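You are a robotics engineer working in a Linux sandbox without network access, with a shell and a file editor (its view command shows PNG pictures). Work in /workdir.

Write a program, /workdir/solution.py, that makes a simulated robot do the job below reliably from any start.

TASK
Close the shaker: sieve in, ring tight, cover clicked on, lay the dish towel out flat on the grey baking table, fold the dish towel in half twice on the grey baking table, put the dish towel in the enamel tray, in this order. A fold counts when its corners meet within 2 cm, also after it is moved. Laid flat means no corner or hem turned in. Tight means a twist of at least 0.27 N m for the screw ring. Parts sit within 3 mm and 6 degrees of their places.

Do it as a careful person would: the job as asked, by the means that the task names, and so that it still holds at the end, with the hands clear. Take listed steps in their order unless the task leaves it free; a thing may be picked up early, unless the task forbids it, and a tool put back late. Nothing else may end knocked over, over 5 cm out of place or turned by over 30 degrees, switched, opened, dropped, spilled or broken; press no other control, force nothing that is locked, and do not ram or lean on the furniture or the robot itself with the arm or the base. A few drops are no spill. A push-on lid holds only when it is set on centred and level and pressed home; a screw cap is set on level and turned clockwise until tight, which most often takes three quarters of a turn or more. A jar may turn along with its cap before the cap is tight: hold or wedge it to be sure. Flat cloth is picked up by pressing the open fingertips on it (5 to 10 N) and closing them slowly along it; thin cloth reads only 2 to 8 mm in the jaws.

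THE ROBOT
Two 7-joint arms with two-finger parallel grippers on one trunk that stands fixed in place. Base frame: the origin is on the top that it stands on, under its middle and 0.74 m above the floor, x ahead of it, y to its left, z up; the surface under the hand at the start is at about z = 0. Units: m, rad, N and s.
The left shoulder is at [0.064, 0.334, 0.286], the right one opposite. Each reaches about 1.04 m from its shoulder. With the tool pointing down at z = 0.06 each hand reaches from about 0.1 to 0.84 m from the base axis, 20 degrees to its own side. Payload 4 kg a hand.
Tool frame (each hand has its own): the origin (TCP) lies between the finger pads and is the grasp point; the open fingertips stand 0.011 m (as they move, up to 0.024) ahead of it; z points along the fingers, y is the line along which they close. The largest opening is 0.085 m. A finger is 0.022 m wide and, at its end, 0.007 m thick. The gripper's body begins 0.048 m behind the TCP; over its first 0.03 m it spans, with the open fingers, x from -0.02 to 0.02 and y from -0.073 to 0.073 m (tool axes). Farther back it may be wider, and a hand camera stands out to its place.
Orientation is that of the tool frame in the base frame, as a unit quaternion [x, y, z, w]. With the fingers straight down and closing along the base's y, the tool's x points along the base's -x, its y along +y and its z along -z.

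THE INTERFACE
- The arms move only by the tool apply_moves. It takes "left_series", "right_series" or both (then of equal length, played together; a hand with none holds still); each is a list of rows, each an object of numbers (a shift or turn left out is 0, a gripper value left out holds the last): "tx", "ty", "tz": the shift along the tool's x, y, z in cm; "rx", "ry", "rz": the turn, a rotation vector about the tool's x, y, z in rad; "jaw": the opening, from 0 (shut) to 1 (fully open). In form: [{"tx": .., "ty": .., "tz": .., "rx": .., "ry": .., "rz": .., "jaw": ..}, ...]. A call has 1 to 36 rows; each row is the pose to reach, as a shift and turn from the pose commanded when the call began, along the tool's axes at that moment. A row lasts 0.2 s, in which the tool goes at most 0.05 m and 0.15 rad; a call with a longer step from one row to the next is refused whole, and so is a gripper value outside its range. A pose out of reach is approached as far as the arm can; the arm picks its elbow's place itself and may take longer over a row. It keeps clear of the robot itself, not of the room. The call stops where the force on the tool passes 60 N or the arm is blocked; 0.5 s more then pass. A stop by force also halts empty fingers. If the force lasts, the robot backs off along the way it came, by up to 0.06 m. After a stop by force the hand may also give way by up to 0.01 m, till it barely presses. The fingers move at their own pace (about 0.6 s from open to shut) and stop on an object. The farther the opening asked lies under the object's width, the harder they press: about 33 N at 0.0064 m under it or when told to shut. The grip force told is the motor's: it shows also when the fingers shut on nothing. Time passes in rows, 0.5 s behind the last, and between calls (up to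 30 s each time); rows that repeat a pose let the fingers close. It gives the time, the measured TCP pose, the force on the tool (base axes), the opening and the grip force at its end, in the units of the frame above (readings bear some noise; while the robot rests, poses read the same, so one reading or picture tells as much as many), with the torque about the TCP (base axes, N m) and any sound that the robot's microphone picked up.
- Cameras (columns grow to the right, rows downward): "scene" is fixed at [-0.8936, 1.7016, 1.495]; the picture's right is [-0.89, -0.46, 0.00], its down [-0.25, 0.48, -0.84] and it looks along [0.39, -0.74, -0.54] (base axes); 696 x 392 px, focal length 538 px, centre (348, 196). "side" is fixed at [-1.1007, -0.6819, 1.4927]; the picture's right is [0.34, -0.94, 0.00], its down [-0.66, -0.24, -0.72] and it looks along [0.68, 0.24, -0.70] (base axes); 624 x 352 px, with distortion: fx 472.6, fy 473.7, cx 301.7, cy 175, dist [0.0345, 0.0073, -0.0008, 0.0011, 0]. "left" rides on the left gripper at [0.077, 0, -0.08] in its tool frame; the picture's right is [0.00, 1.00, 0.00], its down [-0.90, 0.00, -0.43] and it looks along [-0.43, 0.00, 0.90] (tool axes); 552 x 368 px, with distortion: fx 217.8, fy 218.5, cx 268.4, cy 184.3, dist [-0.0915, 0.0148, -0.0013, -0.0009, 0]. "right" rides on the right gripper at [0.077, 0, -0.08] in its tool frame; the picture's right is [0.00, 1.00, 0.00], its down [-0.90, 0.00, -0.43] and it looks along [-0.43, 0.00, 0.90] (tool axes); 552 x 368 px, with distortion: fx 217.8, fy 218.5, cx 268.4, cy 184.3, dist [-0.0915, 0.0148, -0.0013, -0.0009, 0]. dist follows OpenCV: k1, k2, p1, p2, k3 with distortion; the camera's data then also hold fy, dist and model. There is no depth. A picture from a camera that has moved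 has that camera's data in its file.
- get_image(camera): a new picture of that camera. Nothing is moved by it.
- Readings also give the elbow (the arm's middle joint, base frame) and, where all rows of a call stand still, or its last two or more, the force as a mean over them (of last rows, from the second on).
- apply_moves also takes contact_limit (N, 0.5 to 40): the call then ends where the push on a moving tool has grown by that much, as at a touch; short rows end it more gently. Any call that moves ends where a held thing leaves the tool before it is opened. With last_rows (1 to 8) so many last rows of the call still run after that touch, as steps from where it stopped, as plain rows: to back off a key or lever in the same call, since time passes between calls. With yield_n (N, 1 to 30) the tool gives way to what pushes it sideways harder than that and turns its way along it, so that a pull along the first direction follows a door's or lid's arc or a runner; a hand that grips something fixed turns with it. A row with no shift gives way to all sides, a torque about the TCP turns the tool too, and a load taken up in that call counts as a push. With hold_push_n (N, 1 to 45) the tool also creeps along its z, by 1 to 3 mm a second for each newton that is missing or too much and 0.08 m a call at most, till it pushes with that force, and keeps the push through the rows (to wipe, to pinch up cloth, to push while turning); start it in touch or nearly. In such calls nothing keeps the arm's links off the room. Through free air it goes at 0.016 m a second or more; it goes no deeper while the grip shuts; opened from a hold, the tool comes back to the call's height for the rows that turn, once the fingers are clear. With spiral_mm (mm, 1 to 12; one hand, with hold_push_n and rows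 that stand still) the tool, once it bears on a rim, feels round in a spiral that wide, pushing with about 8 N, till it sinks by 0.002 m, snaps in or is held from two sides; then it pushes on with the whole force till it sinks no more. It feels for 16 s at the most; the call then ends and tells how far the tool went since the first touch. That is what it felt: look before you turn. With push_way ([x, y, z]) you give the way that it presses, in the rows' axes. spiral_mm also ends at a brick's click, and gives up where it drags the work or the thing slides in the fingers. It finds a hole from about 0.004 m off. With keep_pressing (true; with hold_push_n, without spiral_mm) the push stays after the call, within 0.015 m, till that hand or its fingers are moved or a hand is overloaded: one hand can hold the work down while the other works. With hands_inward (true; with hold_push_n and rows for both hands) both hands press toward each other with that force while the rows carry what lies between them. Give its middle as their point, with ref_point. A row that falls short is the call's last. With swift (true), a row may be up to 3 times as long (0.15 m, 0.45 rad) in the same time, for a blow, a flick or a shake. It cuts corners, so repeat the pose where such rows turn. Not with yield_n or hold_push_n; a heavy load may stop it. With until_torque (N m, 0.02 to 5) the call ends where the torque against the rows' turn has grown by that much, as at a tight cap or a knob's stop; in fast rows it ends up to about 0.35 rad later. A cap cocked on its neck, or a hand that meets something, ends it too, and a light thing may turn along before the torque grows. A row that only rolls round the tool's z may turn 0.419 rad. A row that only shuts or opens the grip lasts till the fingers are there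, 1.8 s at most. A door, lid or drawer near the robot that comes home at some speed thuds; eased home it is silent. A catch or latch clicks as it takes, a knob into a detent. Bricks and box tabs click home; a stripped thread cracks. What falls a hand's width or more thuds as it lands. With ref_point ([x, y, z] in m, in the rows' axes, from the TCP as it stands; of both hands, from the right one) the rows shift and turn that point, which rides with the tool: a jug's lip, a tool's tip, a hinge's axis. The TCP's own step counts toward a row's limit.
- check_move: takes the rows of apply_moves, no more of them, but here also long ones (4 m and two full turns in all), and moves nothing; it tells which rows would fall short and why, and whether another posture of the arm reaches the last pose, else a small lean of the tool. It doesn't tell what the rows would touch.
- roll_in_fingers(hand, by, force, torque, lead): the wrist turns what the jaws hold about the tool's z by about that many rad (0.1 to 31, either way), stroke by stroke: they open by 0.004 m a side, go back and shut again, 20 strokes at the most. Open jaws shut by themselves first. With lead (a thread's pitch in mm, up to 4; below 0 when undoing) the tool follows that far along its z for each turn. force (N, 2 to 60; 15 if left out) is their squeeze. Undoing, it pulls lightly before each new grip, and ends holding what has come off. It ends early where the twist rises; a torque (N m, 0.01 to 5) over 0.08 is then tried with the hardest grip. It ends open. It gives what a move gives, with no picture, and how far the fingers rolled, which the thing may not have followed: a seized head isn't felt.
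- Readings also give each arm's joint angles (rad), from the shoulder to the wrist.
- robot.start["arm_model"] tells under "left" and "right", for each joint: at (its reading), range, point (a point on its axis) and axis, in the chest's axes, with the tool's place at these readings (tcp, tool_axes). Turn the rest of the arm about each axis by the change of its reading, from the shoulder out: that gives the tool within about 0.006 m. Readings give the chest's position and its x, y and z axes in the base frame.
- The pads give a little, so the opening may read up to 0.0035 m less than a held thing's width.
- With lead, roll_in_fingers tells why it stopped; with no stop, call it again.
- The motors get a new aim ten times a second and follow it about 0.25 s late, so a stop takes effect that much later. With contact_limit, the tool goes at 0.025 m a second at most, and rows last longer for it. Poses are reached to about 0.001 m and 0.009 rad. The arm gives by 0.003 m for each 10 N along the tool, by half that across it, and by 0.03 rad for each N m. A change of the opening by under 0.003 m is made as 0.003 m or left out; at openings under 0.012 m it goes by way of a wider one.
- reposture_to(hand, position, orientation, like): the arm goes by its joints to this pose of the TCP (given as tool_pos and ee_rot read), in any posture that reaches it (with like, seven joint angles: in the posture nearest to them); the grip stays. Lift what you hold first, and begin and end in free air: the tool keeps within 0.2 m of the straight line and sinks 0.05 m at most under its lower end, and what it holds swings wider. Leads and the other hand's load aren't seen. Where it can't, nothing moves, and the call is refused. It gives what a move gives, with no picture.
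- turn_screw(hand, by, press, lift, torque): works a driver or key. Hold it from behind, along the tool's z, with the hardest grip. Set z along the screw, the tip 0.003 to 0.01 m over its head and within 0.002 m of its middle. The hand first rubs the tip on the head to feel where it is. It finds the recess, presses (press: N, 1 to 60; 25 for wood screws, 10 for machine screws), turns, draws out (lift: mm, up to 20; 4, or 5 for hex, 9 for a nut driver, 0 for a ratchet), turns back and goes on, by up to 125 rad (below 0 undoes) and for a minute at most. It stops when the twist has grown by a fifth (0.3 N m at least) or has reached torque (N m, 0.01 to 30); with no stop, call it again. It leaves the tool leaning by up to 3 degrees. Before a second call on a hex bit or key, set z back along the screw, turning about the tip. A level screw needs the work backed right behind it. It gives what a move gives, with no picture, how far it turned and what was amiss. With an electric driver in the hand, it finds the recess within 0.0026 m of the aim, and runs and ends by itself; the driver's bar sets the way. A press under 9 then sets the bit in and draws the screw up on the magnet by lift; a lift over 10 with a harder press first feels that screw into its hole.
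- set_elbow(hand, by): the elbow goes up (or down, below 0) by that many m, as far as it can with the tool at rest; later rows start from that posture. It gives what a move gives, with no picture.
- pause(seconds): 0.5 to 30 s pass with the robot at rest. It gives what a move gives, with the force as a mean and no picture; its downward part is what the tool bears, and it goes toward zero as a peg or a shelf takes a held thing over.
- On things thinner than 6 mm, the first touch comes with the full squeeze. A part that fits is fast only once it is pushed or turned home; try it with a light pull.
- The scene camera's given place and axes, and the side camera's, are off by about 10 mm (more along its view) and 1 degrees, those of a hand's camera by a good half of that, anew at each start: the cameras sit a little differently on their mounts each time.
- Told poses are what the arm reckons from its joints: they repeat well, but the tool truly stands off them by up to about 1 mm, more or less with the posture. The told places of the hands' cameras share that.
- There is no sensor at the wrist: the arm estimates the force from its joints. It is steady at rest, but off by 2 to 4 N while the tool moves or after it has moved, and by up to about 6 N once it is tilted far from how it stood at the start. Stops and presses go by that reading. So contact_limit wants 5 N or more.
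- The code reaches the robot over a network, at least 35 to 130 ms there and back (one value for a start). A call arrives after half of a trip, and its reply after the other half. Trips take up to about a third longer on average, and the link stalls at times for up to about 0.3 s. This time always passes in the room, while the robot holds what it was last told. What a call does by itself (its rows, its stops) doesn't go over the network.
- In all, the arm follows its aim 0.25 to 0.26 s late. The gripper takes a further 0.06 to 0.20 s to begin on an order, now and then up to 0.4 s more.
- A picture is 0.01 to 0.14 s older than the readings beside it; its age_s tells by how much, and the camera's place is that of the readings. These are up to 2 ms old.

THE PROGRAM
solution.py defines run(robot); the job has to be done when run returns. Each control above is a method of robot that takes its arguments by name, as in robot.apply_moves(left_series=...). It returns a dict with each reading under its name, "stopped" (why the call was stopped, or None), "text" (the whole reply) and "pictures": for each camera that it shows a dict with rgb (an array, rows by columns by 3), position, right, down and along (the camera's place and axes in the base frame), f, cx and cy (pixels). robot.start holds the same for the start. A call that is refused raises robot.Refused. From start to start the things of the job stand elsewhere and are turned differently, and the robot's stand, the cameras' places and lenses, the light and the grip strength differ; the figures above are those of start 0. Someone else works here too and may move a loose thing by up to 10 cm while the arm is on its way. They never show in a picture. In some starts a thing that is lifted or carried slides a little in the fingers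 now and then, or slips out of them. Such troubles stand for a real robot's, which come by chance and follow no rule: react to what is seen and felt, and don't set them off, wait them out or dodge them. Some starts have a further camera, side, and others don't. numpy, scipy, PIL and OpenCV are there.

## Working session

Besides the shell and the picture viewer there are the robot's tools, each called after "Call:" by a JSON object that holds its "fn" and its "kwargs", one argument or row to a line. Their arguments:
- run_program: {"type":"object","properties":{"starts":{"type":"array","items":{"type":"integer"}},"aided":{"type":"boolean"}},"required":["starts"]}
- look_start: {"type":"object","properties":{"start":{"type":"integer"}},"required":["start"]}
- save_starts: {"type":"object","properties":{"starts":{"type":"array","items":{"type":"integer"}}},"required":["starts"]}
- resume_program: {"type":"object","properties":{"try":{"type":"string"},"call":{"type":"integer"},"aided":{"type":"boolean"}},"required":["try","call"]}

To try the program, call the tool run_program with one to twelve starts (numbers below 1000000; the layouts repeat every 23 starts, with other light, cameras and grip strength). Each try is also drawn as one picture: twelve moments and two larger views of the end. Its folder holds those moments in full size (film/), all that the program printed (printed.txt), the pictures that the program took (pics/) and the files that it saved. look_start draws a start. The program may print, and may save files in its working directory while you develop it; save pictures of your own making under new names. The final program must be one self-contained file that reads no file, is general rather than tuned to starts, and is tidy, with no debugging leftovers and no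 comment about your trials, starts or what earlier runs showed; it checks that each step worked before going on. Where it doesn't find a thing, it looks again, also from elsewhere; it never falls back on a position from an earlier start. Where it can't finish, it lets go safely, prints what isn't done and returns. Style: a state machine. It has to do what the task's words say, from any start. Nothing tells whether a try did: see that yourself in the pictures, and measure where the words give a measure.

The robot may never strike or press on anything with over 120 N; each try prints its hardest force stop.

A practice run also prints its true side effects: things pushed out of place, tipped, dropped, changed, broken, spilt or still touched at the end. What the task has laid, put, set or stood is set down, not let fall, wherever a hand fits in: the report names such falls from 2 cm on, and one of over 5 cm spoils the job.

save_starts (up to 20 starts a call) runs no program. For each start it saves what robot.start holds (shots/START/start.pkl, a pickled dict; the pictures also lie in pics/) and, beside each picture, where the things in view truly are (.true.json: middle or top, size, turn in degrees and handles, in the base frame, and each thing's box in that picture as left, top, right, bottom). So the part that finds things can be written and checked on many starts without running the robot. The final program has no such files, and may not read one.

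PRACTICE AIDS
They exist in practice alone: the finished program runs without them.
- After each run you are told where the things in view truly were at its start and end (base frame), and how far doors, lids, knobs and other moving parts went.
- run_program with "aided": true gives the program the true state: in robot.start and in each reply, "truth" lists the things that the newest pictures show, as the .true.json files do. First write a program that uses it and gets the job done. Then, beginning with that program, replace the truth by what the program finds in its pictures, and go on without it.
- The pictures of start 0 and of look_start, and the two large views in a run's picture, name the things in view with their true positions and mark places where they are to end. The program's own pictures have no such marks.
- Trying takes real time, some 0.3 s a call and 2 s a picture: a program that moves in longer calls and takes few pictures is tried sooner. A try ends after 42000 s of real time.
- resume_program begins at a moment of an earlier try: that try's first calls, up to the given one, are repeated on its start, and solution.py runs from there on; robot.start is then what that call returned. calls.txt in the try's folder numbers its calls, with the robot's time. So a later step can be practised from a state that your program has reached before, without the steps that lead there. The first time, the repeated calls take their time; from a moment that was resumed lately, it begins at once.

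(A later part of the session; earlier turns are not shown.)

Call:
{"fn": "run_program", "kwargs": {
  "starts": [200,201,202,204,205,206,207,208,209,210,307,309],
  "aided": true
}}

```text
start 200: the program ran to its end; ended at 410 s after 285 calls; force stops 0; side effects: none; picture: runs/113_start200/film.png
truly, at the start (base frame, m): sieve top middle [0.13, 0.218, 0.022], turned 110.0 degrees; screw ring middle [0.012, 0.205, 0.019], turned -106.0 degrees; dust cover middle [0.262, 0.214, 0.016], turned 15.0 degrees; dish towel middle [0.158, -0.199, 0.024], its own corners [[0.228, -0.318, 0.001], [0.122, -0.197, 0.001], [0.014, -0.17, 0.001], [0.248, -0.248, 0.044]], 18% lying open; grey baking table top [0.33, -0.23, 0.0], turned 90.0 degrees; towel tray top [0.158, -0.66, 0.004], turned -68.0 degrees; shaker can middle [0.195, 0.125, 0.055], turned -90.0 degrees
truly, at the end (base frame, m): sieve top middle [0.13, 0.218, 0.022], turned 110.0 degrees; screw ring middle [0.012, 0.205, 0.019], turned -106.0 degrees; dust cover middle [0.262, 0.214, 0.016], turned 15.0 degrees; dish towel middle [0.153, -0.666, 0.008], its own corners [[0.221, -0.553, 0.022], [0.21, -0.543, 0.017], [0.222, -0.536, 0.011], [0.234, -0.543, 0.007]], 27% lying open; grey baking table top [0.33, -0.23, 0.0], turned 90.0 degrees; towel tray top [0.158, -0.66, 0.004], turned -68.0 degrees; enamel tray middle [0.158, -0.66, 0.014], turned -68.0 degrees; shaker can middle [0.195, 0.125, 0.055], turned -90.0 degrees; small drying board middle [0.135, 0.16, 0.006], turned -90.0 degrees
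truly, parts that move: pink mailer front wall turns from 90 (shut) to 0 (open) degrees: 0 at the start, 0 to 0 on the way, 0 at the end; pink mailer back wall turns from 90 (shut) to 0 (open) degrees: -0 at the start, -0 to -0 on the way, -0 at the end; pink mailer left front ear turns from 90 (shut) to 0 (open) degrees: -0 at the start, -0 to -0 on the way, -0 at the end; pink mailer lid turns from 90 (shut) to 0 (open) degrees: -0 at the start, -0 to -0 on the way, -0 at the end; pink mailer left lid wing turns from 90 (shut) to 0 (open) degrees: 0 at the start, 0 to 0 on the way, 0 at the end; pink mailer left back ear turns from 90 (shut) to 0 (open) degrees: 0 at the start, 0 to 0 on the way, 0 at the end; pink mailer left inner wall turns from 90 (shut) to 0 (open) degrees: 0 at the start, 0 to 0 on the way, 0 at the end; pink mailer left outer wall turns from 90 (shut) to 0 (open) degrees: 0 at the start, 0 to 0 on the way, 0 at the end
Done: sieve in, ring tight, cover clicked on, towel laid flat, first fold, second fold, towel in the tray

start 201: the program ran to its end; ended at 543 s after 325 calls; force stops 0; side effects: none; picture: runs/113_start201/film.png
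truly, at the start (base frame, m): sieve top middle [0.241, 0.22, 0.022], turned 167.0 degrees; screw ring middle [0.113, 0.213, 0.02], turned -166.0 degrees; dust cover middle [0.096, 0.129, 0.019], turned 103.0 degrees; dish towel middle [0.151, -0.221, 0.029], its own corners [[0.255, -0.288, 0.001], [0.116, -0.236, 0.001], [0.011, -0.237, 0.001], [0.252, -0.252, 0.048]], 16% lying open; grey baking table top [0.33, -0.23, 0.0], turned 90.0 degrees; towel tray top [0.176, -0.661, 0.004], turned -65.0 degrees; enamel tray middle [0.176, -0.661, 0.014], turned -65.0 degrees
truly, at the end (base frame, m): sieve top middle [0.241, 0.22, 0.022], turned 167.0 degrees; screw ring middle [0.113, 0.213, 0.02], turned -166.0 degrees; dust cover middle [0.096, 0.129, 0.019], turned 103.0 degrees; dish towel middle [0.169, -0.671, 0.008], its own corners [[0.238, -0.546, 0.005], [0.229, -0.547, 0.01], [0.227, -0.541, 0.012], [0.232, -0.544, 0.013]], 27% lying open; grey baking table top [0.33, -0.23, 0.0], turned 90.0 degrees; towel tray top [0.176, -0.661, 0.004], turned -65.0 degrees; enamel tray middle [0.176, -0.661, 0.014], turned -65.0 degrees; shaker can middle [0.195, 0.125, 0.055], turned -90.0 degrees; small drying board middle [0.135, 0.16, 0.006], turned -90.0 degrees
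truly, parts that move: pink mailer front wall turns from 90 (shut) to 0 (open) degrees: 0 at the start, 0 to 0 on the way, 0 at the end; pink mailer back wall turns from 90 (shut) to 0 (open) degrees: -0 at the start, -0 to -0 on the way, -0 at the end; pink mailer left front ear turns from 90 (shut) to 0 (open) degrees: -0 at the start, -0 to -0 on the way, -0 at the end; pink mailer left outer wall turns from 90 (shut) to 0 (open) degrees: 0 at the start, 0 to 0 on the way, 0 at the end; pink mailer left back ear turns from 90 (shut) to 0 (open) degrees: 0 at the start, 0 to 0 on the way, 0 at the end; pink mailer lid turns from 90 (shut) to 0 (open) degrees: -0 at the start, -0 to -0 on the way, -0 at the end; pink mailer left inner wall turns from 90 (shut) to 0 (open) degrees: 0 at the start, 0 to 0 on the way, 0 at the end; pink mailer left lid wing turns from 90 (shut) to 0 (open) degrees: 0 at the start, 0 to 0 on the way, 0 at the end
Done: sieve in, ring tight, cover clicked on, towel laid flat, first fold, second fold, towel in the tray

start 202: the program ran to its end; ended at 412 s after 251 calls; force stops 0; side effects: none; picture: runs/113_start202/film.png
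truly, at the start (base frame, m): sieve top middle [0.242, 0.208, 0.022], turned -134.0 degrees; screw ring middle [0.008, 0.197, 0.018], turned 20.0 degrees; dust cover middle [0.1, 0.191, 0.019], turned 166.0 degrees; dish towel middle [0.236, -0.25, 0.028], its own corners [[0.321, -0.333, 0.001], [0.207, -0.238, 0.001], [0.109, -0.24, 0.001], [0.331, -0.29, 0.032]], 14% lying open; grey baking table top [0.33, -0.23, 0.0], turned 90.0 degrees; towel tray top [0.133, -0.56, 0.004], turned -91.0 degrees; enamel tray middle [0.133, -0.56, 0.014], turned -91.0 degrees
truly, at the end (base frame, m): sieve top middle [0.242, 0.208, 0.022], turned -134.0 degrees; screw ring middle [0.008, 0.197, 0.018], turned 20.0 degrees; dust cover middle [0.1, 0.191, 0.019], turned 166.0 degrees; dish towel middle [0.12, -0.558, 0.008], its own corners [[0.237, -0.471, 0.007], [0.225, -0.465, 0.005], [0.224, -0.464, 0.011], [0.227, -0.469, 0.016]], 26% lying open; grey baking table top [0.33, -0.23, 0.0], turned 90.0 degrees; towel tray top [0.133, -0.56, 0.004], turned -91.0 degrees; enamel tray middle [0.133, -0.56, 0.014], turned -91.0 degrees; shaker can middle [0.195, 0.125, 0.055], turned -90.0 degrees; small drying board middle [0.135, 0.16, 0.006], turned -90.0 degrees
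truly, parts that move: pink mailer right front ear turns from 90 (shut) to 0 (open) degrees: -0 at the start, -0 to -0 on the way, -0 at the end; pink mailer front wall turns from 90 (shut) to 0 (open) degrees: 0 at the start, 0 to 0 on the way, 0 at the end; pink mailer left front ear turns from 90 (shut) to 0 (open) degrees: -0 at the start, -0 to -0 on the way, -0 at the end
Done: sieve in, ring tight, cover clicked on, towel laid flat, first fold, second fold, towel in the tray

start 204: the program ran to its end; ended at 490 s after 288 calls; force stops 0; side effects: none; picture: runs/113_start204/film.png
truly, at the start (base frame, m): sieve top middle [0.19, 0.212, 0.022], turned -90.0 degrees; screw ring middle [0.034, 0.197, 0.02], turned 20.0 degrees; dust cover middle [0.263, 0.199, 0.016], turned 64.0 degrees; dish towel middle [0.23, -0.211, 0.029], its own corners [[0.331, -0.274, 0.001], [0.193, -0.222, 0.001], [0.074, -0.234, 0.001], [0.334, -0.224, 0.05]], 16% lying open; grey baking table top [0.33, -0.23, 0.0], turned 90.0 degrees
truly, at the end (base frame, m): sieve top middle [0.19, 0.212, 0.022], turned -90.0 degrees; screw ring middle [0.034, 0.197, 0.02], turned 20.0 degrees; dust cover middle [0.263, 0.199, 0.016], turned 64.0 degrees; dish towel middle [0.507, -0.011, 0.001], its own corners [[0.667, 0.242, 0.001], [0.646, -0.206, 0.013], [0.353, -0.262, 0.001], [0.355, 0.2, 0.019]], 97% lying open; grey baking table top [0.33, -0.23, 0.0], turned 90.0 degrees; pink mailer tuck flap middle [0.617, -0.21, -0.356], turned to -0.0 degrees (shut 90.0, open 0.0)
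truly, parts that move: pink mailer back wall turns from 90 (shut) to 0 (open) degrees: -0 at the start, -0 to -0 on the way, -0 at the end; pink mailer right back ear turns from 90 (shut) to 0 (open) degrees: 0 at the start, 0 to 0 on the way, 0 at the end; pink mailer right outer wall turns from 90 (shut) to 0 (open) degrees: -0 at the start, -0 to -0 on the way, -0 at the end; pink mailer front wall turns from 90 (shut) to 0 (open) degrees: 0 at the start, 0 to 0 on the way, 0 at the end; pink mailer lid turns from 90 (shut) to 0 (open) degrees: -0 at the start, -0 to -0 on the way, -0 at the end; pink mailer left outer wall turns from 90 (shut) to 0 (open) degrees: 0 at the start, 0 to 0 on the way, 0 at the end; pink mailer right front ear turns from 90 (shut) to 0 (open) degrees: -0 at the start, -0 to -0 on the way, -0 at the end; pink mailer right lid wing turns from 90 (shut) to 0 (open) degrees: 0 at the start, 0 to 0 on the way, 0 at the end
second fold, at 267 s: the right fingers did not get the right layers (2.6 mm)
inspect half, at 276 s: the corners do not meet
spread, at 396 s: the left fingers did not get the right layers (0.0 mm)
spread, at 414 s: the left fingers did not get the right layers (0.0 mm)

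start 205: the program ran to its end; ended at 363 s after 226 calls; force stops 0; side effects: none; picture: runs/113_start205/film.png
truly, at the start (base frame, m): sieve top middle [0.265, 0.21, 0.018], turned 12.0 degrees; screw ring middle [0.094, 0.227, 0.02], turned -133.0 degrees; dust cover middle [0.1, 0.054, 0.016], turned -85.0 degrees; dish towel middle [0.18, -0.188, 0.027], its own corners [[0.28, -0.267, 0.001], [0.147, -0.192, 0.001], [0.008, -0.181, 0.008], [0.27, -0.231, 0.032]], 16% lying open; grey baking table top [0.33, -0.23, 0.0], turned 90.0 degrees; towel tray top [0.182, -0.64, 0.004], turned -63.0 degrees; enamel tray middle [0.182, -0.64, 0.014], turned -63.0 degrees
truly, at the end (base frame, m): sieve top middle [0.265, 0.21, 0.018], turned 12.0 degrees; screw ring middle [0.094, 0.227, 0.02], turned -133.0 degrees; dust cover middle [0.1, 0.054, 0.016], turned -85.0 degrees; dish towel middle [0.16, -0.639, 0.008], its own corners [[0.211, -0.508, 0.005], [0.195, -0.498, 0.007], [0.195, -0.497, 0.017], [0.191, -0.512, 0.015]], 27% lying open; grey baking table top [0.33, -0.23, 0.0], turned 90.0 degrees; towel tray top [0.182, -0.64, 0.004], turned -63.0 degrees; enamel tray middle [0.182, -0.64, 0.014], turned -63.0 degrees; shaker can middle [0.195, 0.125, 0.055], turned -90.0 degrees; small drying board middle [0.135, 0.16, 0.006], turned -90.0 degrees
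truly, parts that move: pink mailer front wall turns from 90 (shut) to 0 (open) degrees: 0 at the start, 0 to 0 on the way, 0 at the end; pink mailer back wall turns from 90 (shut) to 0 (open) degrees: -0 at the start, -0 to -0 on the way, -0 at the end; pink mailer left front ear turns from 90 (shut) to 0 (open) degrees: -0 at the start, -0 to -0 on the way, -0 at the end; pink mailer left outer wall turns from 90 (shut) to 0 (open) degrees: 0 at the start, 0 to 0 on the way, 0 at the end; pink mailer left back ear turns from 90 (shut) to 0 (open) degrees: 0 at the start, 0 to 0 on the way, 0 at the end; pink mailer lid turns from 90 (shut) to 0 (open) degrees: -0 at the start, -0 to -0 on the way, -0 at the end; pink mailer left lid wing turns from 90 (shut) to 0 (open) degrees: 0 at the start, 0 to 0 on the way, 0 at the end; pink mailer tuck flap turns from 90 (shut) to 0 (open) degrees: -0 at the start, -0 to -0 on the way, -0 at the end
untangle, at 57 s: the left hand would come too near the furniture
Done: sieve in, ring tight, cover clicked on, towel laid flat, first fold, second fold, towel in the tray

start 206: the program ran to its end; ended at 422 s after 273 calls; force stops 0; side effects: none; picture: runs/113_start206/film.png
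truly, at the start (base frame, m): sieve top middle [0.19, 0.212, 0.022], turned -90.0 degrees; screw ring middle [0.006, 0.206, 0.017], turned -66.0 degrees; dust cover middle [0.117, 0.101, 0.019], turned 173.0 degrees; dish towel middle [0.222, -0.136, 0.025], its own corners [[0.293, -0.248, 0.001], [0.181, -0.148, 0.001], [0.095, -0.137, 0.011], [0.311, -0.154, 0.047]], 19% lying open; grey baking table top [0.33, -0.23, 0.0], turned 90.0 degrees; towel tray top [0.166, -0.661, 0.004], turned -89.0 degrees; enamel tray middle [0.166, -0.661, 0.014], turned -89.0 degrees; shaker can middle [0.195, 0.125, 0.055], turned -90.0 degrees
truly, at the end (base frame, m): sieve top middle [0.19, 0.212, 0.022], turned -90.0 degrees; screw ring middle [0.006, 0.206, 0.017], turned -66.0 degrees; dust cover middle [0.117, 0.101, 0.019], turned 173.0 degrees; dish towel middle [0.171, -0.691, 0.008], its own corners [[0.281, -0.616, 0.013], [0.29, -0.615, 0.018], [0.293, -0.613, 0.007], [0.295, -0.622, 0.007]], 26% lying open; grey baking table top [0.33, -0.23, 0.0], turned 90.0 degrees; towel tray top [0.166, -0.661, 0.004], turned -89.0 degrees; enamel tray middle [0.166, -0.661, 0.014], turned -89.0 degrees; shaker can middle [0.195, 0.125, 0.055], turned -90.0 degrees; small drying board middle [0.135, 0.16, 0.006], turned -90.0 degrees
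truly, parts that move: pink mailer lid turns from 90 (shut) to 0 (open) degrees: -0 at the start, -0 to -0 on the way, -0 at the end; pink mailer tuck flap turns from 90 (shut) to 0 (open) degrees: -0 at the start, -0 to -0 on the way, -0 at the end
Done: sieve in, ring tight, cover clicked on, towel laid flat, first fold, second fold, towel in the tray

start 207: the program ran to its end; ended at 470 s after 288 calls; force stops 0; side effects: none; picture: runs/113_start207/film.png
truly, at the start (base frame, m): sieve top middle [0.218, 0.227, 0.022], turned -108.0 degrees; screw ring middle [0.04, 0.197, 0.02], turned 28.0 degrees; dust cover middle [0.08, 0.115, 0.019], turned -90.0 degrees; dish towel middle [0.241, -0.214, 0.027], its own corners [[0.339, -0.291, 0.001], [0.202, -0.223, 0.001], [0.114, -0.237, 0.003], [0.339, -0.244, 0.043]], 16% lying open; grey baking table top [0.33, -0.23, 0.0], turned 90.0 degrees; towel tray top [0.156, -0.574, 0.004], turned -103.0 degrees; enamel tray middle [0.156, -0.574, 0.014], turned -103.0 degrees
truly, at the end (base frame, m): sieve top middle [0.218, 0.227, 0.022], turned -108.0 degrees; screw ring middle [0.04, 0.197, 0.02], turned 28.0 degrees; dust cover middle [0.08, 0.115, 0.019], turned -90.0 degrees; dish towel middle [0.506, -0.001, 0.001], its own corners [[0.666, 0.249, 0.001], [0.674, -0.229, 0.012], [0.349, -0.25, 0.001], [0.329, 0.234, 0.014]], 98% lying open; grey baking table top [0.33, -0.23, 0.0], turned 90.0 degrees; towel tray top [0.156, -0.574, 0.004], turned -103.0 degrees; pink mailer tuck flap middle [0.617, -0.21, -0.356], turned to -0.0 degrees (shut 90.0, open 0.0)
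truly, parts that move: pink mailer right outer wall turns from 90 (shut) to 0 (open) degrees: -0 at the start, -0 to -0 on the way, -0 at the end; pink mailer right back ear turns from 90 (shut) to 0 (open) degrees: 0 at the start, 0 to 0 on the way, 0 at the end; pink mailer back wall turns from 90 (shut) to 0 (open) degrees: -0 at the start, -0 to -0 on the way, -0 at the end; pink mailer right front ear turns from 90 (shut) to 0 (open) degrees: -0 at the start, -0 to -0 on the way, -0 at the end; pink mailer front wall turns from 90 (shut) to 0 (open) degrees: 0 at the start, 0 to 0 on the way, 0 at the end; pink mailer right inner wall turns from 90 (shut) to 0 (open) degrees: 0 at the start, 0 to 0 on the way, 0 at the end; pink mailer right lid wing turns from 90 (shut) to 0 (open) degrees: 0 at the start, 0 to 0 on the way, 0 at the end; pink mailer lid turns from 90 (shut) to 0 (open) degrees: -0 at the start, -0 to -0 on the way, -0 at the end
inspect quarter, at 318 s: the corners do not meet
untangle, at 346 s: a pose was out of reach

start 208: the program ran to its end; ended at 475 s after 300 calls; force stops 0; side effects: none; picture: runs/113_start208/film.png
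truly, at the start (base frame, m): sieve top middle [0.254, 0.226, 0.022], turned 124.0 degrees; screw ring middle [0.042, 0.196, 0.02], turned 75.0 degrees; dust cover middle [0.105, 0.069, 0.019], turned 72.0 degrees; dish towel middle [0.198, -0.257, 0.027], its own corners [[0.27, -0.358, 0.001], [0.169, -0.237, 0.001], [0.075, -0.198, 0.001], [0.274, -0.304, 0.048]], 15% lying open; grey baking table top [0.33, -0.23, 0.0], turned 90.0 degrees; towel tray top [0.174, -0.555, 0.004], turned -91.0 degrees; enamel tray middle [0.174, -0.555, 0.014], turned -91.0 degrees; shaker can middle [0.195, 0.125, 0.055], turned -90.0 degrees
truly, at the end (base frame, m): sieve top middle [0.254, 0.226, 0.022], turned 124.0 degrees; screw ring middle [0.042, 0.196, 0.02], turned 75.0 degrees; dust cover middle [0.105, 0.069, 0.019], turned 72.0 degrees; dish towel middle [0.489, 0.006, 0.001], its own corners [[0.661, -0.237, 0.006], [0.635, 0.23, 0.018], [0.323, 0.249, 0.006], [0.322, -0.238, 0.001]], 99% lying open; grey baking table top [0.33, -0.23, 0.0], turned 90.0 degrees; towel tray top [0.174, -0.555, 0.004], turned -91.0 degrees; shaker can middle [0.195, 0.125, 0.055], turned -90.0 degrees; small drying board middle [0.135, 0.16, 0.006], turned -90.0 degrees; enamel tray middle [0.174, -0.555, 0.014], turned -91.0 degrees
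truly, parts that move: pink mailer right outer wall turns from 90 (shut) to 0 (open) degrees: -0 at the start, -0 to -0 on the way, -0 at the end; pink mailer right front ear turns from 90 (shut) to 0 (open) degrees: -0 at the start, -0 to -0 on the way, -0 at the end; pink mailer right inner wall turns from 90 (shut) to 0 (open) degrees: 0 at the start, 0 to 0 on the way, 0 at the end; pink mailer front wall turns from 90 (shut) to 0 (open) degrees: 0 at the start, 0 to 0 on the way, 0 at the end; pink mailer back wall turns from 90 (shut) to 0 (open) degrees: -0 at the start, -0 to -0 on the way, -0 at the end; pink mailer lid turns from 90 (shut) to 0 (open) degrees: -0 at the start, -0 to -0 on the way, -0 at the end; pink mailer left inner wall turns from 90 (shut) to 0 (open) degrees: 0 at the start, 0 to 0 on the way, 0 at the end; pink mailer left back ear turns from 90 (shut) to 0 (open) degrees: 0 at the start, 0 to 0 on the way, 0 at the end
spread, at 107 s: the right fingers did not get the right layers (0.0 mm)
untangle, at 134 s: the towel could not be pinched up
untangle, at 153 s: the left hand would come too near the furniture
spread, at 304 s: the right fingers did not get the right layers (0.0 mm)

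start 209: the program ran to its end; ended at 557 s after 351 calls; force stops 0; side effects: none; picture: runs/113_start209/film.png
truly, at the start (base frame, m): sieve top middle [0.165, 0.235, 0.022], turned -178.0 degrees; screw ring middle [0.239, 0.202, 0.02], turned -97.0 degrees; dust cover middle [0.033, 0.177, 0.019], turned 113.0 degrees; dish towel middle [0.242, -0.225, 0.029], its own corners [[0.319, -0.31, 0.001], [0.211, -0.21, 0.001], [0.09, -0.17, 0.001], [0.323, -0.282, 0.038]], 16% lying open; grey baking table top [0.33, -0.23, 0.0], turned 90.0 degrees; towel tray top [0.171, -0.57, 0.004], turned -112.0 degrees; enamel tray middle [0.171, -0.57, 0.014], turned -112.0 degrees; shaker can middle [0.195, 0.125, 0.055], turned -90.0 degrees
truly, at the end (base frame, m): sieve top middle [0.165, 0.235, 0.022], turned -178.0 degrees; screw ring middle [0.239, 0.202, 0.02], turned -97.0 degrees; dust cover middle [0.033, 0.177, 0.019], turned 113.0 degrees; dish towel middle [0.165, -0.597, 0.009], its own corners [[0.303, -0.575, 0.006], [0.301, -0.59, 0.005], [0.302, -0.583, 0.014], [0.315, -0.581, 0.01]], 26% lying open; grey baking table top [0.33, -0.23, 0.0], turned 90.0 degrees; towel tray top [0.171, -0.57, 0.004], turned -112.0 degrees; enamel tray middle [0.171, -0.57, 0.014], turned -112.0 degrees; shaker can middle [0.195, 0.125, 0.055], turned -90.0 degrees; small drying board middle [0.135, 0.16, 0.006], turned -90.0 degrees
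truly, parts that move: pink mailer right outer wall turns from 90 (shut) to 0 (open) degrees: -0 at the start, -0 to -0 on the way, -0 at the end; pink mailer back wall turns from 90 (shut) to 0 (open) degrees: -0 at the start, -0 to -0 on the way, -0 at the end; pink mailer right back ear turns from 90 (shut) to 0 (open) degrees: 0 at the start, 0 to 0 on the way, 0 at the end; pink mailer front wall turns from 90 (shut) to 0 (open) degrees: 0 at the start, 0 to 0 on the way, 0 at the end; pink mailer right lid wing turns from 90 (shut) to 0 (open) degrees: 0 at the start, 0 to 0 on the way, 0 at the end; pink mailer lid turns from 90 (shut) to 0 (open) degrees: -0 at the start, -0 to -0 on the way, -0 at the end; pink mailer left back ear turns from 90 (shut) to 0 (open) degrees: 0 at the start, 0 to 0 on the way, 0 at the end; pink mailer left inner wall turns from 90 (shut) to 0 (open) degrees: 0 at the start, 0 to 0 on the way, 0 at the end
inspect quarter, at 276 s: the corners do not meet
Done: sieve in, ring tight, cover clicked on, towel laid flat, first fold, second fold, towel in the tray

start 210: the program ran to its end; ended at 496 s after 306 calls; force stops 0; side effects: none; picture: runs/113_start210/film.png
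truly, at the start (base frame, m): sieve top middle [0.226, 0.212, 0.022], turned 130.0 degrees; dust cover middle [0.112, 0.088, 0.019], turned 70.0 degrees; dish towel middle [0.156, -0.186, 0.025], its own corners [[0.227, -0.292, 0.001], [0.125, -0.169, 0.001], [0.03, -0.14, 0.003], [0.232, -0.243, 0.026]], 15% lying open; grey baking table top [0.33, -0.23, 0.0], turned 90.0 degrees
truly, at the end (base frame, m): sieve top middle [0.226, 0.212, 0.022], turned 130.0 degrees; dust cover middle [0.112, 0.088, 0.019], turned 70.0 degrees; dish towel middle [0.514, -0.006, 0.002], its own corners [[0.696, -0.242, 0.005], [0.671, 0.245, 0.009], [0.337, 0.231, 0.013], [0.391, -0.22, 0.003]], 99% lying open; grey baking table top [0.33, -0.23, 0.0], turned 90.0 degrees; towel tray top [0.129, -0.594, 0.004], turned -90.0 degrees; shaker can middle [0.195, 0.125, 0.055], turned -90.0 degrees; small drying board middle [0.135, 0.16, 0.006], turned -90.0 degrees; enamel tray middle [0.129, -0.594, 0.014], turned -90.0 degrees
spread, at 436 s: the right fingers did not get the right layers (1.0 mm)

start 307: the program ran to its end; ended at 303 s after 197 calls; force stops 0; side effects: none; picture: runs/113_start307/film.png
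truly, at the start (base frame, m): sieve top middle [0.006, 0.217, 0.018], turned 163.0 degrees; screw ring middle [0.096, 0.196, 0.02], turned 16.0 degrees; dust cover middle [0.118, 0.056, 0.017], turned -78.0 degrees; dish towel middle [0.173, -0.23, 0.026], its own corners [[0.254, -0.334, 0.001], [0.147, -0.233, 0.001], [0.03, -0.201, 0.027], [0.237, -0.292, 0.055]], 20% lying open; grey baking table top [0.33, -0.23, 0.0], turned 90.0 degrees; towel tray top [0.125, -0.642, 0.004], turned -79.0 degrees
truly, at the end (base frame, m): sieve top middle [0.195, 0.128, 0.1], turned 119.0 degrees; screw ring middle [0.194, 0.127, 0.094], turned 151.0 degrees; dust cover middle [0.194, 0.127, 0.108], turned 174.0 degrees; dish towel middle [0.173, -0.23, 0.026], its own corners [[0.254, -0.334, 0.001], [0.147, -0.233, 0.001], [0.03, -0.201, 0.027], [0.237, -0.292, 0.055]], 20% lying open; grey baking table top [0.33, -0.23, 0.0], turned 90.0 degrees; towel tray top [0.125, -0.642, 0.004], turned -79.0 degrees; shaker can middle [0.194, 0.127, 0.055], turned -104.0 degrees; small drying board middle [0.135, 0.161, 0.006], turned -90.0 degrees
truly, parts that move: pink mailer left inner wall turns from 90 (shut) to 0 (open) degrees: 0 at the start, 0 to 0 on the way, 0 at the end; pink mailer left front ear turns from 90 (shut) to 0 (open) degrees: -0 at the start, -0 to -0 on the way, -0 at the end; pink mailer left outer wall turns from 90 (shut) to 0 (open) degrees: 0 at the start, 0 to 0 on the way, 0 at the end; pink mailer front wall turns from 90 (shut) to 0 (open) degrees: 0 at the start, 0 to 0 on the way, 0 at the end
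cover, at 195 s: the cover is not where it lay
cover, at 220 s: the cover is not where it lay
cover, at 238 s: a pose was out of reach

start 309: the program ran to its end; ended at 244 s after 128 calls; force stops 0; side effects: none; picture: runs/113_start309/film.png
truly, at the start (base frame, m): sieve top middle [0.222, 0.224, 0.022], turned 30.0 degrees; screw ring middle [0.019, 0.167, 0.02], turned -67.0 degrees; dust cover middle [0.111, 0.092, 0.019], turned 30.0 degrees; dish towel middle [0.215, -0.18, 0.029], its own corners [[0.274, -0.283, 0.001], [0.179, -0.166, 0.001], [0.077, -0.135, 0.001], [0.304, -0.244, 0.036]], 16% lying open; grey baking table top [0.33, -0.23, 0.0], turned 90.0 degrees; towel tray top [0.129, -0.595, 0.004], turned -89.0 degrees
truly, at the end (base frame, m): sieve top middle [0.196, 0.125, 0.1], turned -102.0 degrees; screw ring middle [0.197, 0.125, 0.094], turned 65.0 degrees; dust cover middle [0.197, 0.125, 0.108], turned -36.0 degrees; dish towel middle [0.215, -0.18, 0.029], its own corners [[0.274, -0.283, 0.001], [0.179, -0.166, 0.001], [0.077, -0.135, 0.001], [0.304, -0.244, 0.036]], 16% lying open; grey baking table top [0.33, -0.23, 0.0], turned 90.0 degrees; towel tray top [0.129, -0.595, 0.004], turned -89.0 degrees; shaker can middle [0.197, 0.125, 0.055], turned -103.0 degrees; small drying board middle [0.134, 0.161, 0.006], turned -90.0 degrees
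cover, at 181 s: the cover is not where it lay
```

```bash
cd /workdir; python3 dev/diff.py runs/113_start2* | sed 's/113_start//' | cut -c1-230; for d in runs/113_start2*; do echo "== ${d:14} $(grep -E 'STAGGER' $d/log.txt | awk '{printf "st%s ",$2}') $(grep -E 'GAPS (survey|towed).* 0\.2[0-9]$' $d/log.txt | sed -E 's/GAPS (.)[a-z]+ .* 01:/\1 01:/; s/[0-9][0-9]://g; s/ 0\.2.$/;/' | tr '\n' ' ')"; cut -c1-110 $d/printed.txt | head -8; done
```

```text
200 init short far 0 near -1 | shut far 2 near 2 (moved 21 21)| closed far -1 near 2 (moved 22 19)| apex far 17 near 6, inner -1| landed far 10 near 14, inner -5| survey far 10 near 14, inner -5|
201 init short far -1 near 0 | shut far -2 near 2 (moved 17 26)| closed far -2 near 2 (moved 17 21)| apex far 4 near -4, inner 9| landed far 1 near 3, inner 9| survey far 1 near 3, inner 9|
202 init short far -2 near -4 | shut far 0 near -4 (moved 19 21)| closed far -1 near -4 (moved 18 17)| apex far 6 near -2, inner 2| landed far 3 near 8, inner 2| survey far 3 near 8, inner 2|
204 init short far 4 near -2 | shut far 17 near -2 (moved 23 22)| closed far 17 near -3 (moved 22 18)| survey far 2 near 0, inner 0|
205 init short far -2 near 1 | shut far -2 near -1 (moved 17 20)| closed far -3 near -1 (moved 16 19)| apex far -7 near -7, inner 3| landed far -7 near -18, inner 13| survey far -6 near -18, inner 14|
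206 init short far 2 near 0 | shut far 2 near 0 (moved 19 19)| closed far 2 near 0 (moved 22 15)| apex far 1 near 6, inner -5| landed far -2 near 8, inner -1| survey far -2 near 9, inner -1|
207 init short far -10 near 0 | shut far -10 near -1 (moved 17 21)| closed far -10 near 0 (moved 19 18)| apex far 3 near 6, inner -11| landed far 11 near 9, inner 1| survey far 12 near 10, inner 1|
209 init short far -7 near 6 | shut far -9 near 10 (moved 27 17)| closed far -9 near 10 (moved 30 15)| apex far -1 near 27, inner -30| landed far -2 near -9, inner 17| survey far -2 near -9, inner 18| 
209 init short far 2 near 2 | shut far 1 near 2 (moved 16 21)| closed far 2 near 2 (moved 16 21)| apex far 6 near 11, inner -1| landed far 5 near 31, inner 4| survey far 4 near 31, inner 4|
== 200 st1  s 19 15 17 13 20 21; t 15 14 22 15 20 26; s 15 14 22 15 20 26; 
Done: sieve in, ring tight, cover clicked on, towel laid flat, first fold, second fold, towel in the tray
== 201 st1  s 411 337 91 66 424 329; s 8 4 13 10 14 12; t 10 6 10 7 13 5; s 10 5 10 6 13 5; 
Done: sieve in, ring tight, cover clicked on, towel laid flat, first fold, second fold, towel in the tray
== 202 st13  s 14 7 13 4 14 11; t 13 6 12 6 14 10; s 13 7 13 6 15 11; 
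Done: sieve in, ring tight, cover clicked on, towel laid flat, first fold, second fold, towel in the tray
== 204  s 47 12 246 233 258 223; 
second fold, at 267 s: the right fingers did not get the right layers (2.6 mm)
inspect half, at 276 s: the corners do not meet
spread, at 396 s: the left fingers did not get the right layers (0.0 mm)
spread, at 414 s: the left fingers did not get the right layers (0.0 mm)
== 205 st1  s 19 8 17 7 21 7; t 18 16 22 10 22 16; s 18 15 22 10 22 16; 
untangle, at 57 s: the left hand would come too near the furniture
Done: sieve in, ring tight, cover clicked on, towel laid flat, first fold, second fold, towel in the tray
== 206 st2  s 174 73 221 287 178 285; s 3 9 17 17 15 18; t 10 9 16 11 13 13; s 10 9 16 11 13 13; 
Done: sieve in, ring tight, cover clicked on, towel laid flat, first fold, second fold, towel in the tray
== 207  s 16 11 15 2 17 13; s 16 11 15 2 17 13; s 16 11 15 2 17 13; s 72 44 174 75 132 113; 
inspect quarter, at 318 s: the corners do not meet
untangle, at 346 s: a pose was out of reach
== 208  
spread, at 107 s: the right fingers did not get the right layers (0.0 mm)
untangle, at 134 s: the towel could not be pinched up
untangle, at 153 s: the left hand would come too near the furniture
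spread, at 304 s: the right fingers did not get the right layers (0.0 mm)
== 209 st1  s 399 164 249 57 396 151; s 60 8 15 55 11 58; s 60 8 15 55 11 58; s 60 8 15 55 11 58; s 32 5 18 42 21 43; t 15 13 12 11 11 17; s 15 13 14 11 11 17; 
inspect quarter, at 276 s: the corners do not meet
Done: sieve in, ring tight, cover clicked on, towel laid flat, first fold, second fold, towel in the tray
== 210  
spread, at 436 s: the right fingers did not get the right layers (1.0 mm)
```

```bash
cd /workdir; wc -l src/*.py; ls runs | tail -30; cat src/z_main.py
```

```text
   277 src/a_base.py
   160 src/b_view.py
   189 src/c_parts.py
   437 src/d_shaker.py
   249 src/e_sight.py
   539 src/f_towel.py
   197 src/z_main.py
  2048 total
111_start206
111_start207
111_start208
111_start209
111_start210
111_start211
112_start300
112_start301
112_start302
112_start303
112_start304
112_start305
112_start306
112_start307
112_start308
112_start309
112_start310
112_start311
113_start200
113_start201
113_start202
113_start204
113_start205
113_start206
113_start207
113_start208
113_start209
113_start210
113_start307
113_start309


# ---------------------------------------------------------------- the state machine

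State = collections.namedtuple('State', 'action step visits on_failure')
TIME_LIMIT = 1100               # after so many seconds the towel is not laid out any more
TROUBLE = (Failed, ValueError, IndexError, cv2.error)   # the others come of a picture that lacks what was expected


class Job:
    """Each state does one thing and names the next. A failure leads, by way of free hands, to the state's fallback."""

    STEPS = ('sieve in', 'ring tight', 'cover clicked on', 'towel laid flat', 'first fold', 'second fold', 'towel in the tray')

    def __init__(self, robot):
        self.arms = Arms(robot)
        self.eyes = Eyes(self.arms)
        self.shaker = Shaker(self.arms, self.eyes)
        self.spreading = self.folding = None
        self.outline = self.corners = self.hem = self.tray = None   # what was last seen
        self.flaws = None                                           # which corners could not be smoothed
        self.spreads = self.pulls = 0                               # since the towel was last folded
        self.visits = collections.Counter()
        self.states = {
            'look round': State(self.look_round, 0, 3, 'look round'),
            'sieve': State(self.sieve, 0, 4, 'sieve'),
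            'ring': State(self.ring, 1, 4, 'ring'),
            'cover': State(self.cover, 2, 4, 'cover'),
            'turn to towel': State(self.turn_to_towel, 3, 3, 'turn to towel'),
            'untangle': State(self.untangle, 3, 20, 'inspect'),
            'inspect': State(self.inspect, 3, 120, 'untangle'),
            'spread': State(self.spread, 3, 32, 'inspect'),
            'inspect corners': State(self.inspect_corners, 3, 80, 'inspect'),
            'smooth': State(self.smooth, 3, 32, 'inspect'),
            'square up': State(self.square_up, 3, 32, 'inspect'),
            'first fold': State(self.first_fold, 4, 12, 'inspect'),
            'inspect half': State(self.inspect_half, 4, 24, 'inspect'),
            'second fold': State(self.second_fold, 5, 16, 'inspect half'),
            'find tray': State(self.find_tray, 6, 16, 'find tray'),
            'inspect quarter': State(self.inspect_quarter, 5, 16, 'inspect'),
            'put away': State(self.put_away, 6, 10, 'find tray'),
            'inspect tray': State(self.inspect_tray, 6, 6, 'inspect'),
        }

    def run(self, name='look round'):
        while name != 'done':
            state = self.states[name]
            self.visits[name] += 1
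            say('STATE', name, 'call', self.arms.calls, 't', self.arms.reading['time'])  # DEV
            if name in getattr(self, 'stop', ()) or self.arms.reading['time'] > getattr(self, 'until', 1e9) + 110 * (state.step > 3 and name != 'first fold'): return  # DEV
            too_late = state.step <= self.STEPS.index('towel laid flat') and self.arms.reading['time'] > TIME_LIMIT
            if too_late or self.visits[name] > state.visits:
                return print('Not done:', ', '.join(self.STEPS[state.step:]))
            try:
                name = state.action()
            except TROUBLE as trouble:
                print(f"{name}, at {self.arms.reading['time']:.0f} s: {trouble}")
                say('FAILED', name, trouble)  # DEV
                self.free_hands()
                name = state.on_failure
        print('Done:', ', '.join(self.STEPS))

    def free_hands(self):
        for _ in range(3):
            try:
                return self.spreading.let_go() if self.spreading else self.shaker.recover()
            except Failed as trouble:
                print(f'letting go: {trouble}')
                say('FAILED letting go', trouble)  # DEV

    # -- the shaker

    def look_round(self):
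        self.shaker.prepare()
        return 'sieve'

    def sieve(self):
        self.shaker.put_sieve_in()
        return 'ring'

    def ring(self):
        self.shaker.screw_ring_on()
        return 'cover'

    def cover(self):
        self.shaker.click_cover_on()
        ring = RING.solid(self.shaker.can + Z * RING.seat, Z)
        self.spreading, self.folding = (kind(self.arms, self.eyes, self.shaker.board, [ring]) for kind in (Spreading, Folding))
        return 'turn to towel'

    # -- laying the towel flat

    def turn_to_towel(self):
        self.spreading.take_posture()
        return 'untangle'

    def untangle(self):
        self.flaws = None
        self.spreading.untangle(filter(self.spreading.clear, self.outline.tips()) if self.outline else ())
        return 'inspect'

    def inspect(self):
        self.outline = None
        self.outline = self.spreading.survey()
        self.corners = self.outline.rectangle(LONG, SHORT, 0.025, stretch=(0.06, 0.28))
        if self.corners is not None and self.spreading.in_place(self.corners):
            return 'inspect corners'
        self.hem = self.outline.long_hem(self.spreading.clear)
        return 'spread' if self.hem else 'untangle'

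    def inspect_corners(self):
        """Corners are smoothed where they lie; spreading the towel anew turns up what is tucked under."""
        if self.flaws is None:
            return 'smooth'
        if not self.flaws.any():
            if abs(skew(self.corners)) > 0.003 + 0.001 * self.pulls:
                return 'square up'
            if self.outline.rectangle(LONG, SHORT, 0.017, stretch=(0.03, 0.16)) is not None:
                return 'first fold'
        missing = self.outline.bluntness(self.corners)
        tips = [Tip(corner - out * gap, out, PI / 2) for corner, out, gap in zip(self.corners, outward(self.corners), missing)]
        lacks = missing + self.flaws
        self.hem = tips[:2] if lacks[:2].sum() < lacks[2:].sum() else tips[2:]
        return 'spread'

    def patience(self):
        """The longer the work takes, the more is let pass."""
        return 0.001 * max(0, self.spreads - 5)

    def spread(self):
        self.flaws, self.spreads = None, self.spreads + 1
        self.spreading.spread(self.hem, self.outline.centre)
        return 'inspect'

    def smooth(self):
        """The far right corner will end on top of the others, where nothing holds it down."""
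        spots, most = list(zip(self.corners, outward(self.corners))), BLUNTEST + self.patience()
        missing, tallest = self.outline.bluntness(self.corners), (0.0065, 0.011, 0.011, 0.011)
        flaws = np.zeros(4, bool)
        for hem in ({'left': 1, 'right': 0}, {'left': 2, 'right': 3}):
            seen = self.spreading.smooth(*({h: values[i] for h, i in hem.items()} for values in (spots, missing, tallest)), most)
            for hand, index in hem.items():
                flaws[index] = seen[hand].lack > most or (index == 0 and seen[hand].height > most)
        self.flaws = flaws
        return 'inspect'

    def square_up(self):
        self.pulls += 1
        self.spreading.square_up(self.corners)
        return 'inspect'

    # -- folding it and putting it away

    def first_fold(self):
        self.flaws, self.spreads, self.pulls = None, 0, 0
        self.folding.first_fold(self.outline, self.corners)
        return 'inspect half'

    def see_packet(self, long, short, height):
        for _ in range(2):
            self.outline = self.folding.survey(height)
            self.corners = self.outline.rectangle(long, short, 0.019)
            if self.corners is not None:
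                return
        raise Failed('the corners do not meet')

    def inspect_half(self):
        self.see_packet(SHORT + 0.004, LONG / 2 - 0.01, 0.004)
        return 'second fold'

    def second_fold(self):
        self.folding.second_fold(self.outline, self.corners, firmly=self.visits['second fold'] % 2 == 0)
        return 'find tray'

    def find_tray(self):
        self.tray = self.folding.find_tray()
        return 'inspect quarter'

    def inspect_quarter(self):
        self.see_packet(LONG / 2, SHORT / 2, 0.008)
        gap = self.folding.corner_gap(self.corners)
        if gap > 0.018:
            raise Failed(f'the corners lie {1000 * gap:.0f} mm apart')
        return 'put away'

    def put_away(self):
        self.folding.put_away(self.corners, self.tray)
        return 'inspect tray'

    def inspect_tray(self):
        if not self.folding.lies_in(self.tray):
            raise Failed('the towel does not lie inside the tray')
        return 'done'


def run(robot):
    Job(robot).run()
```

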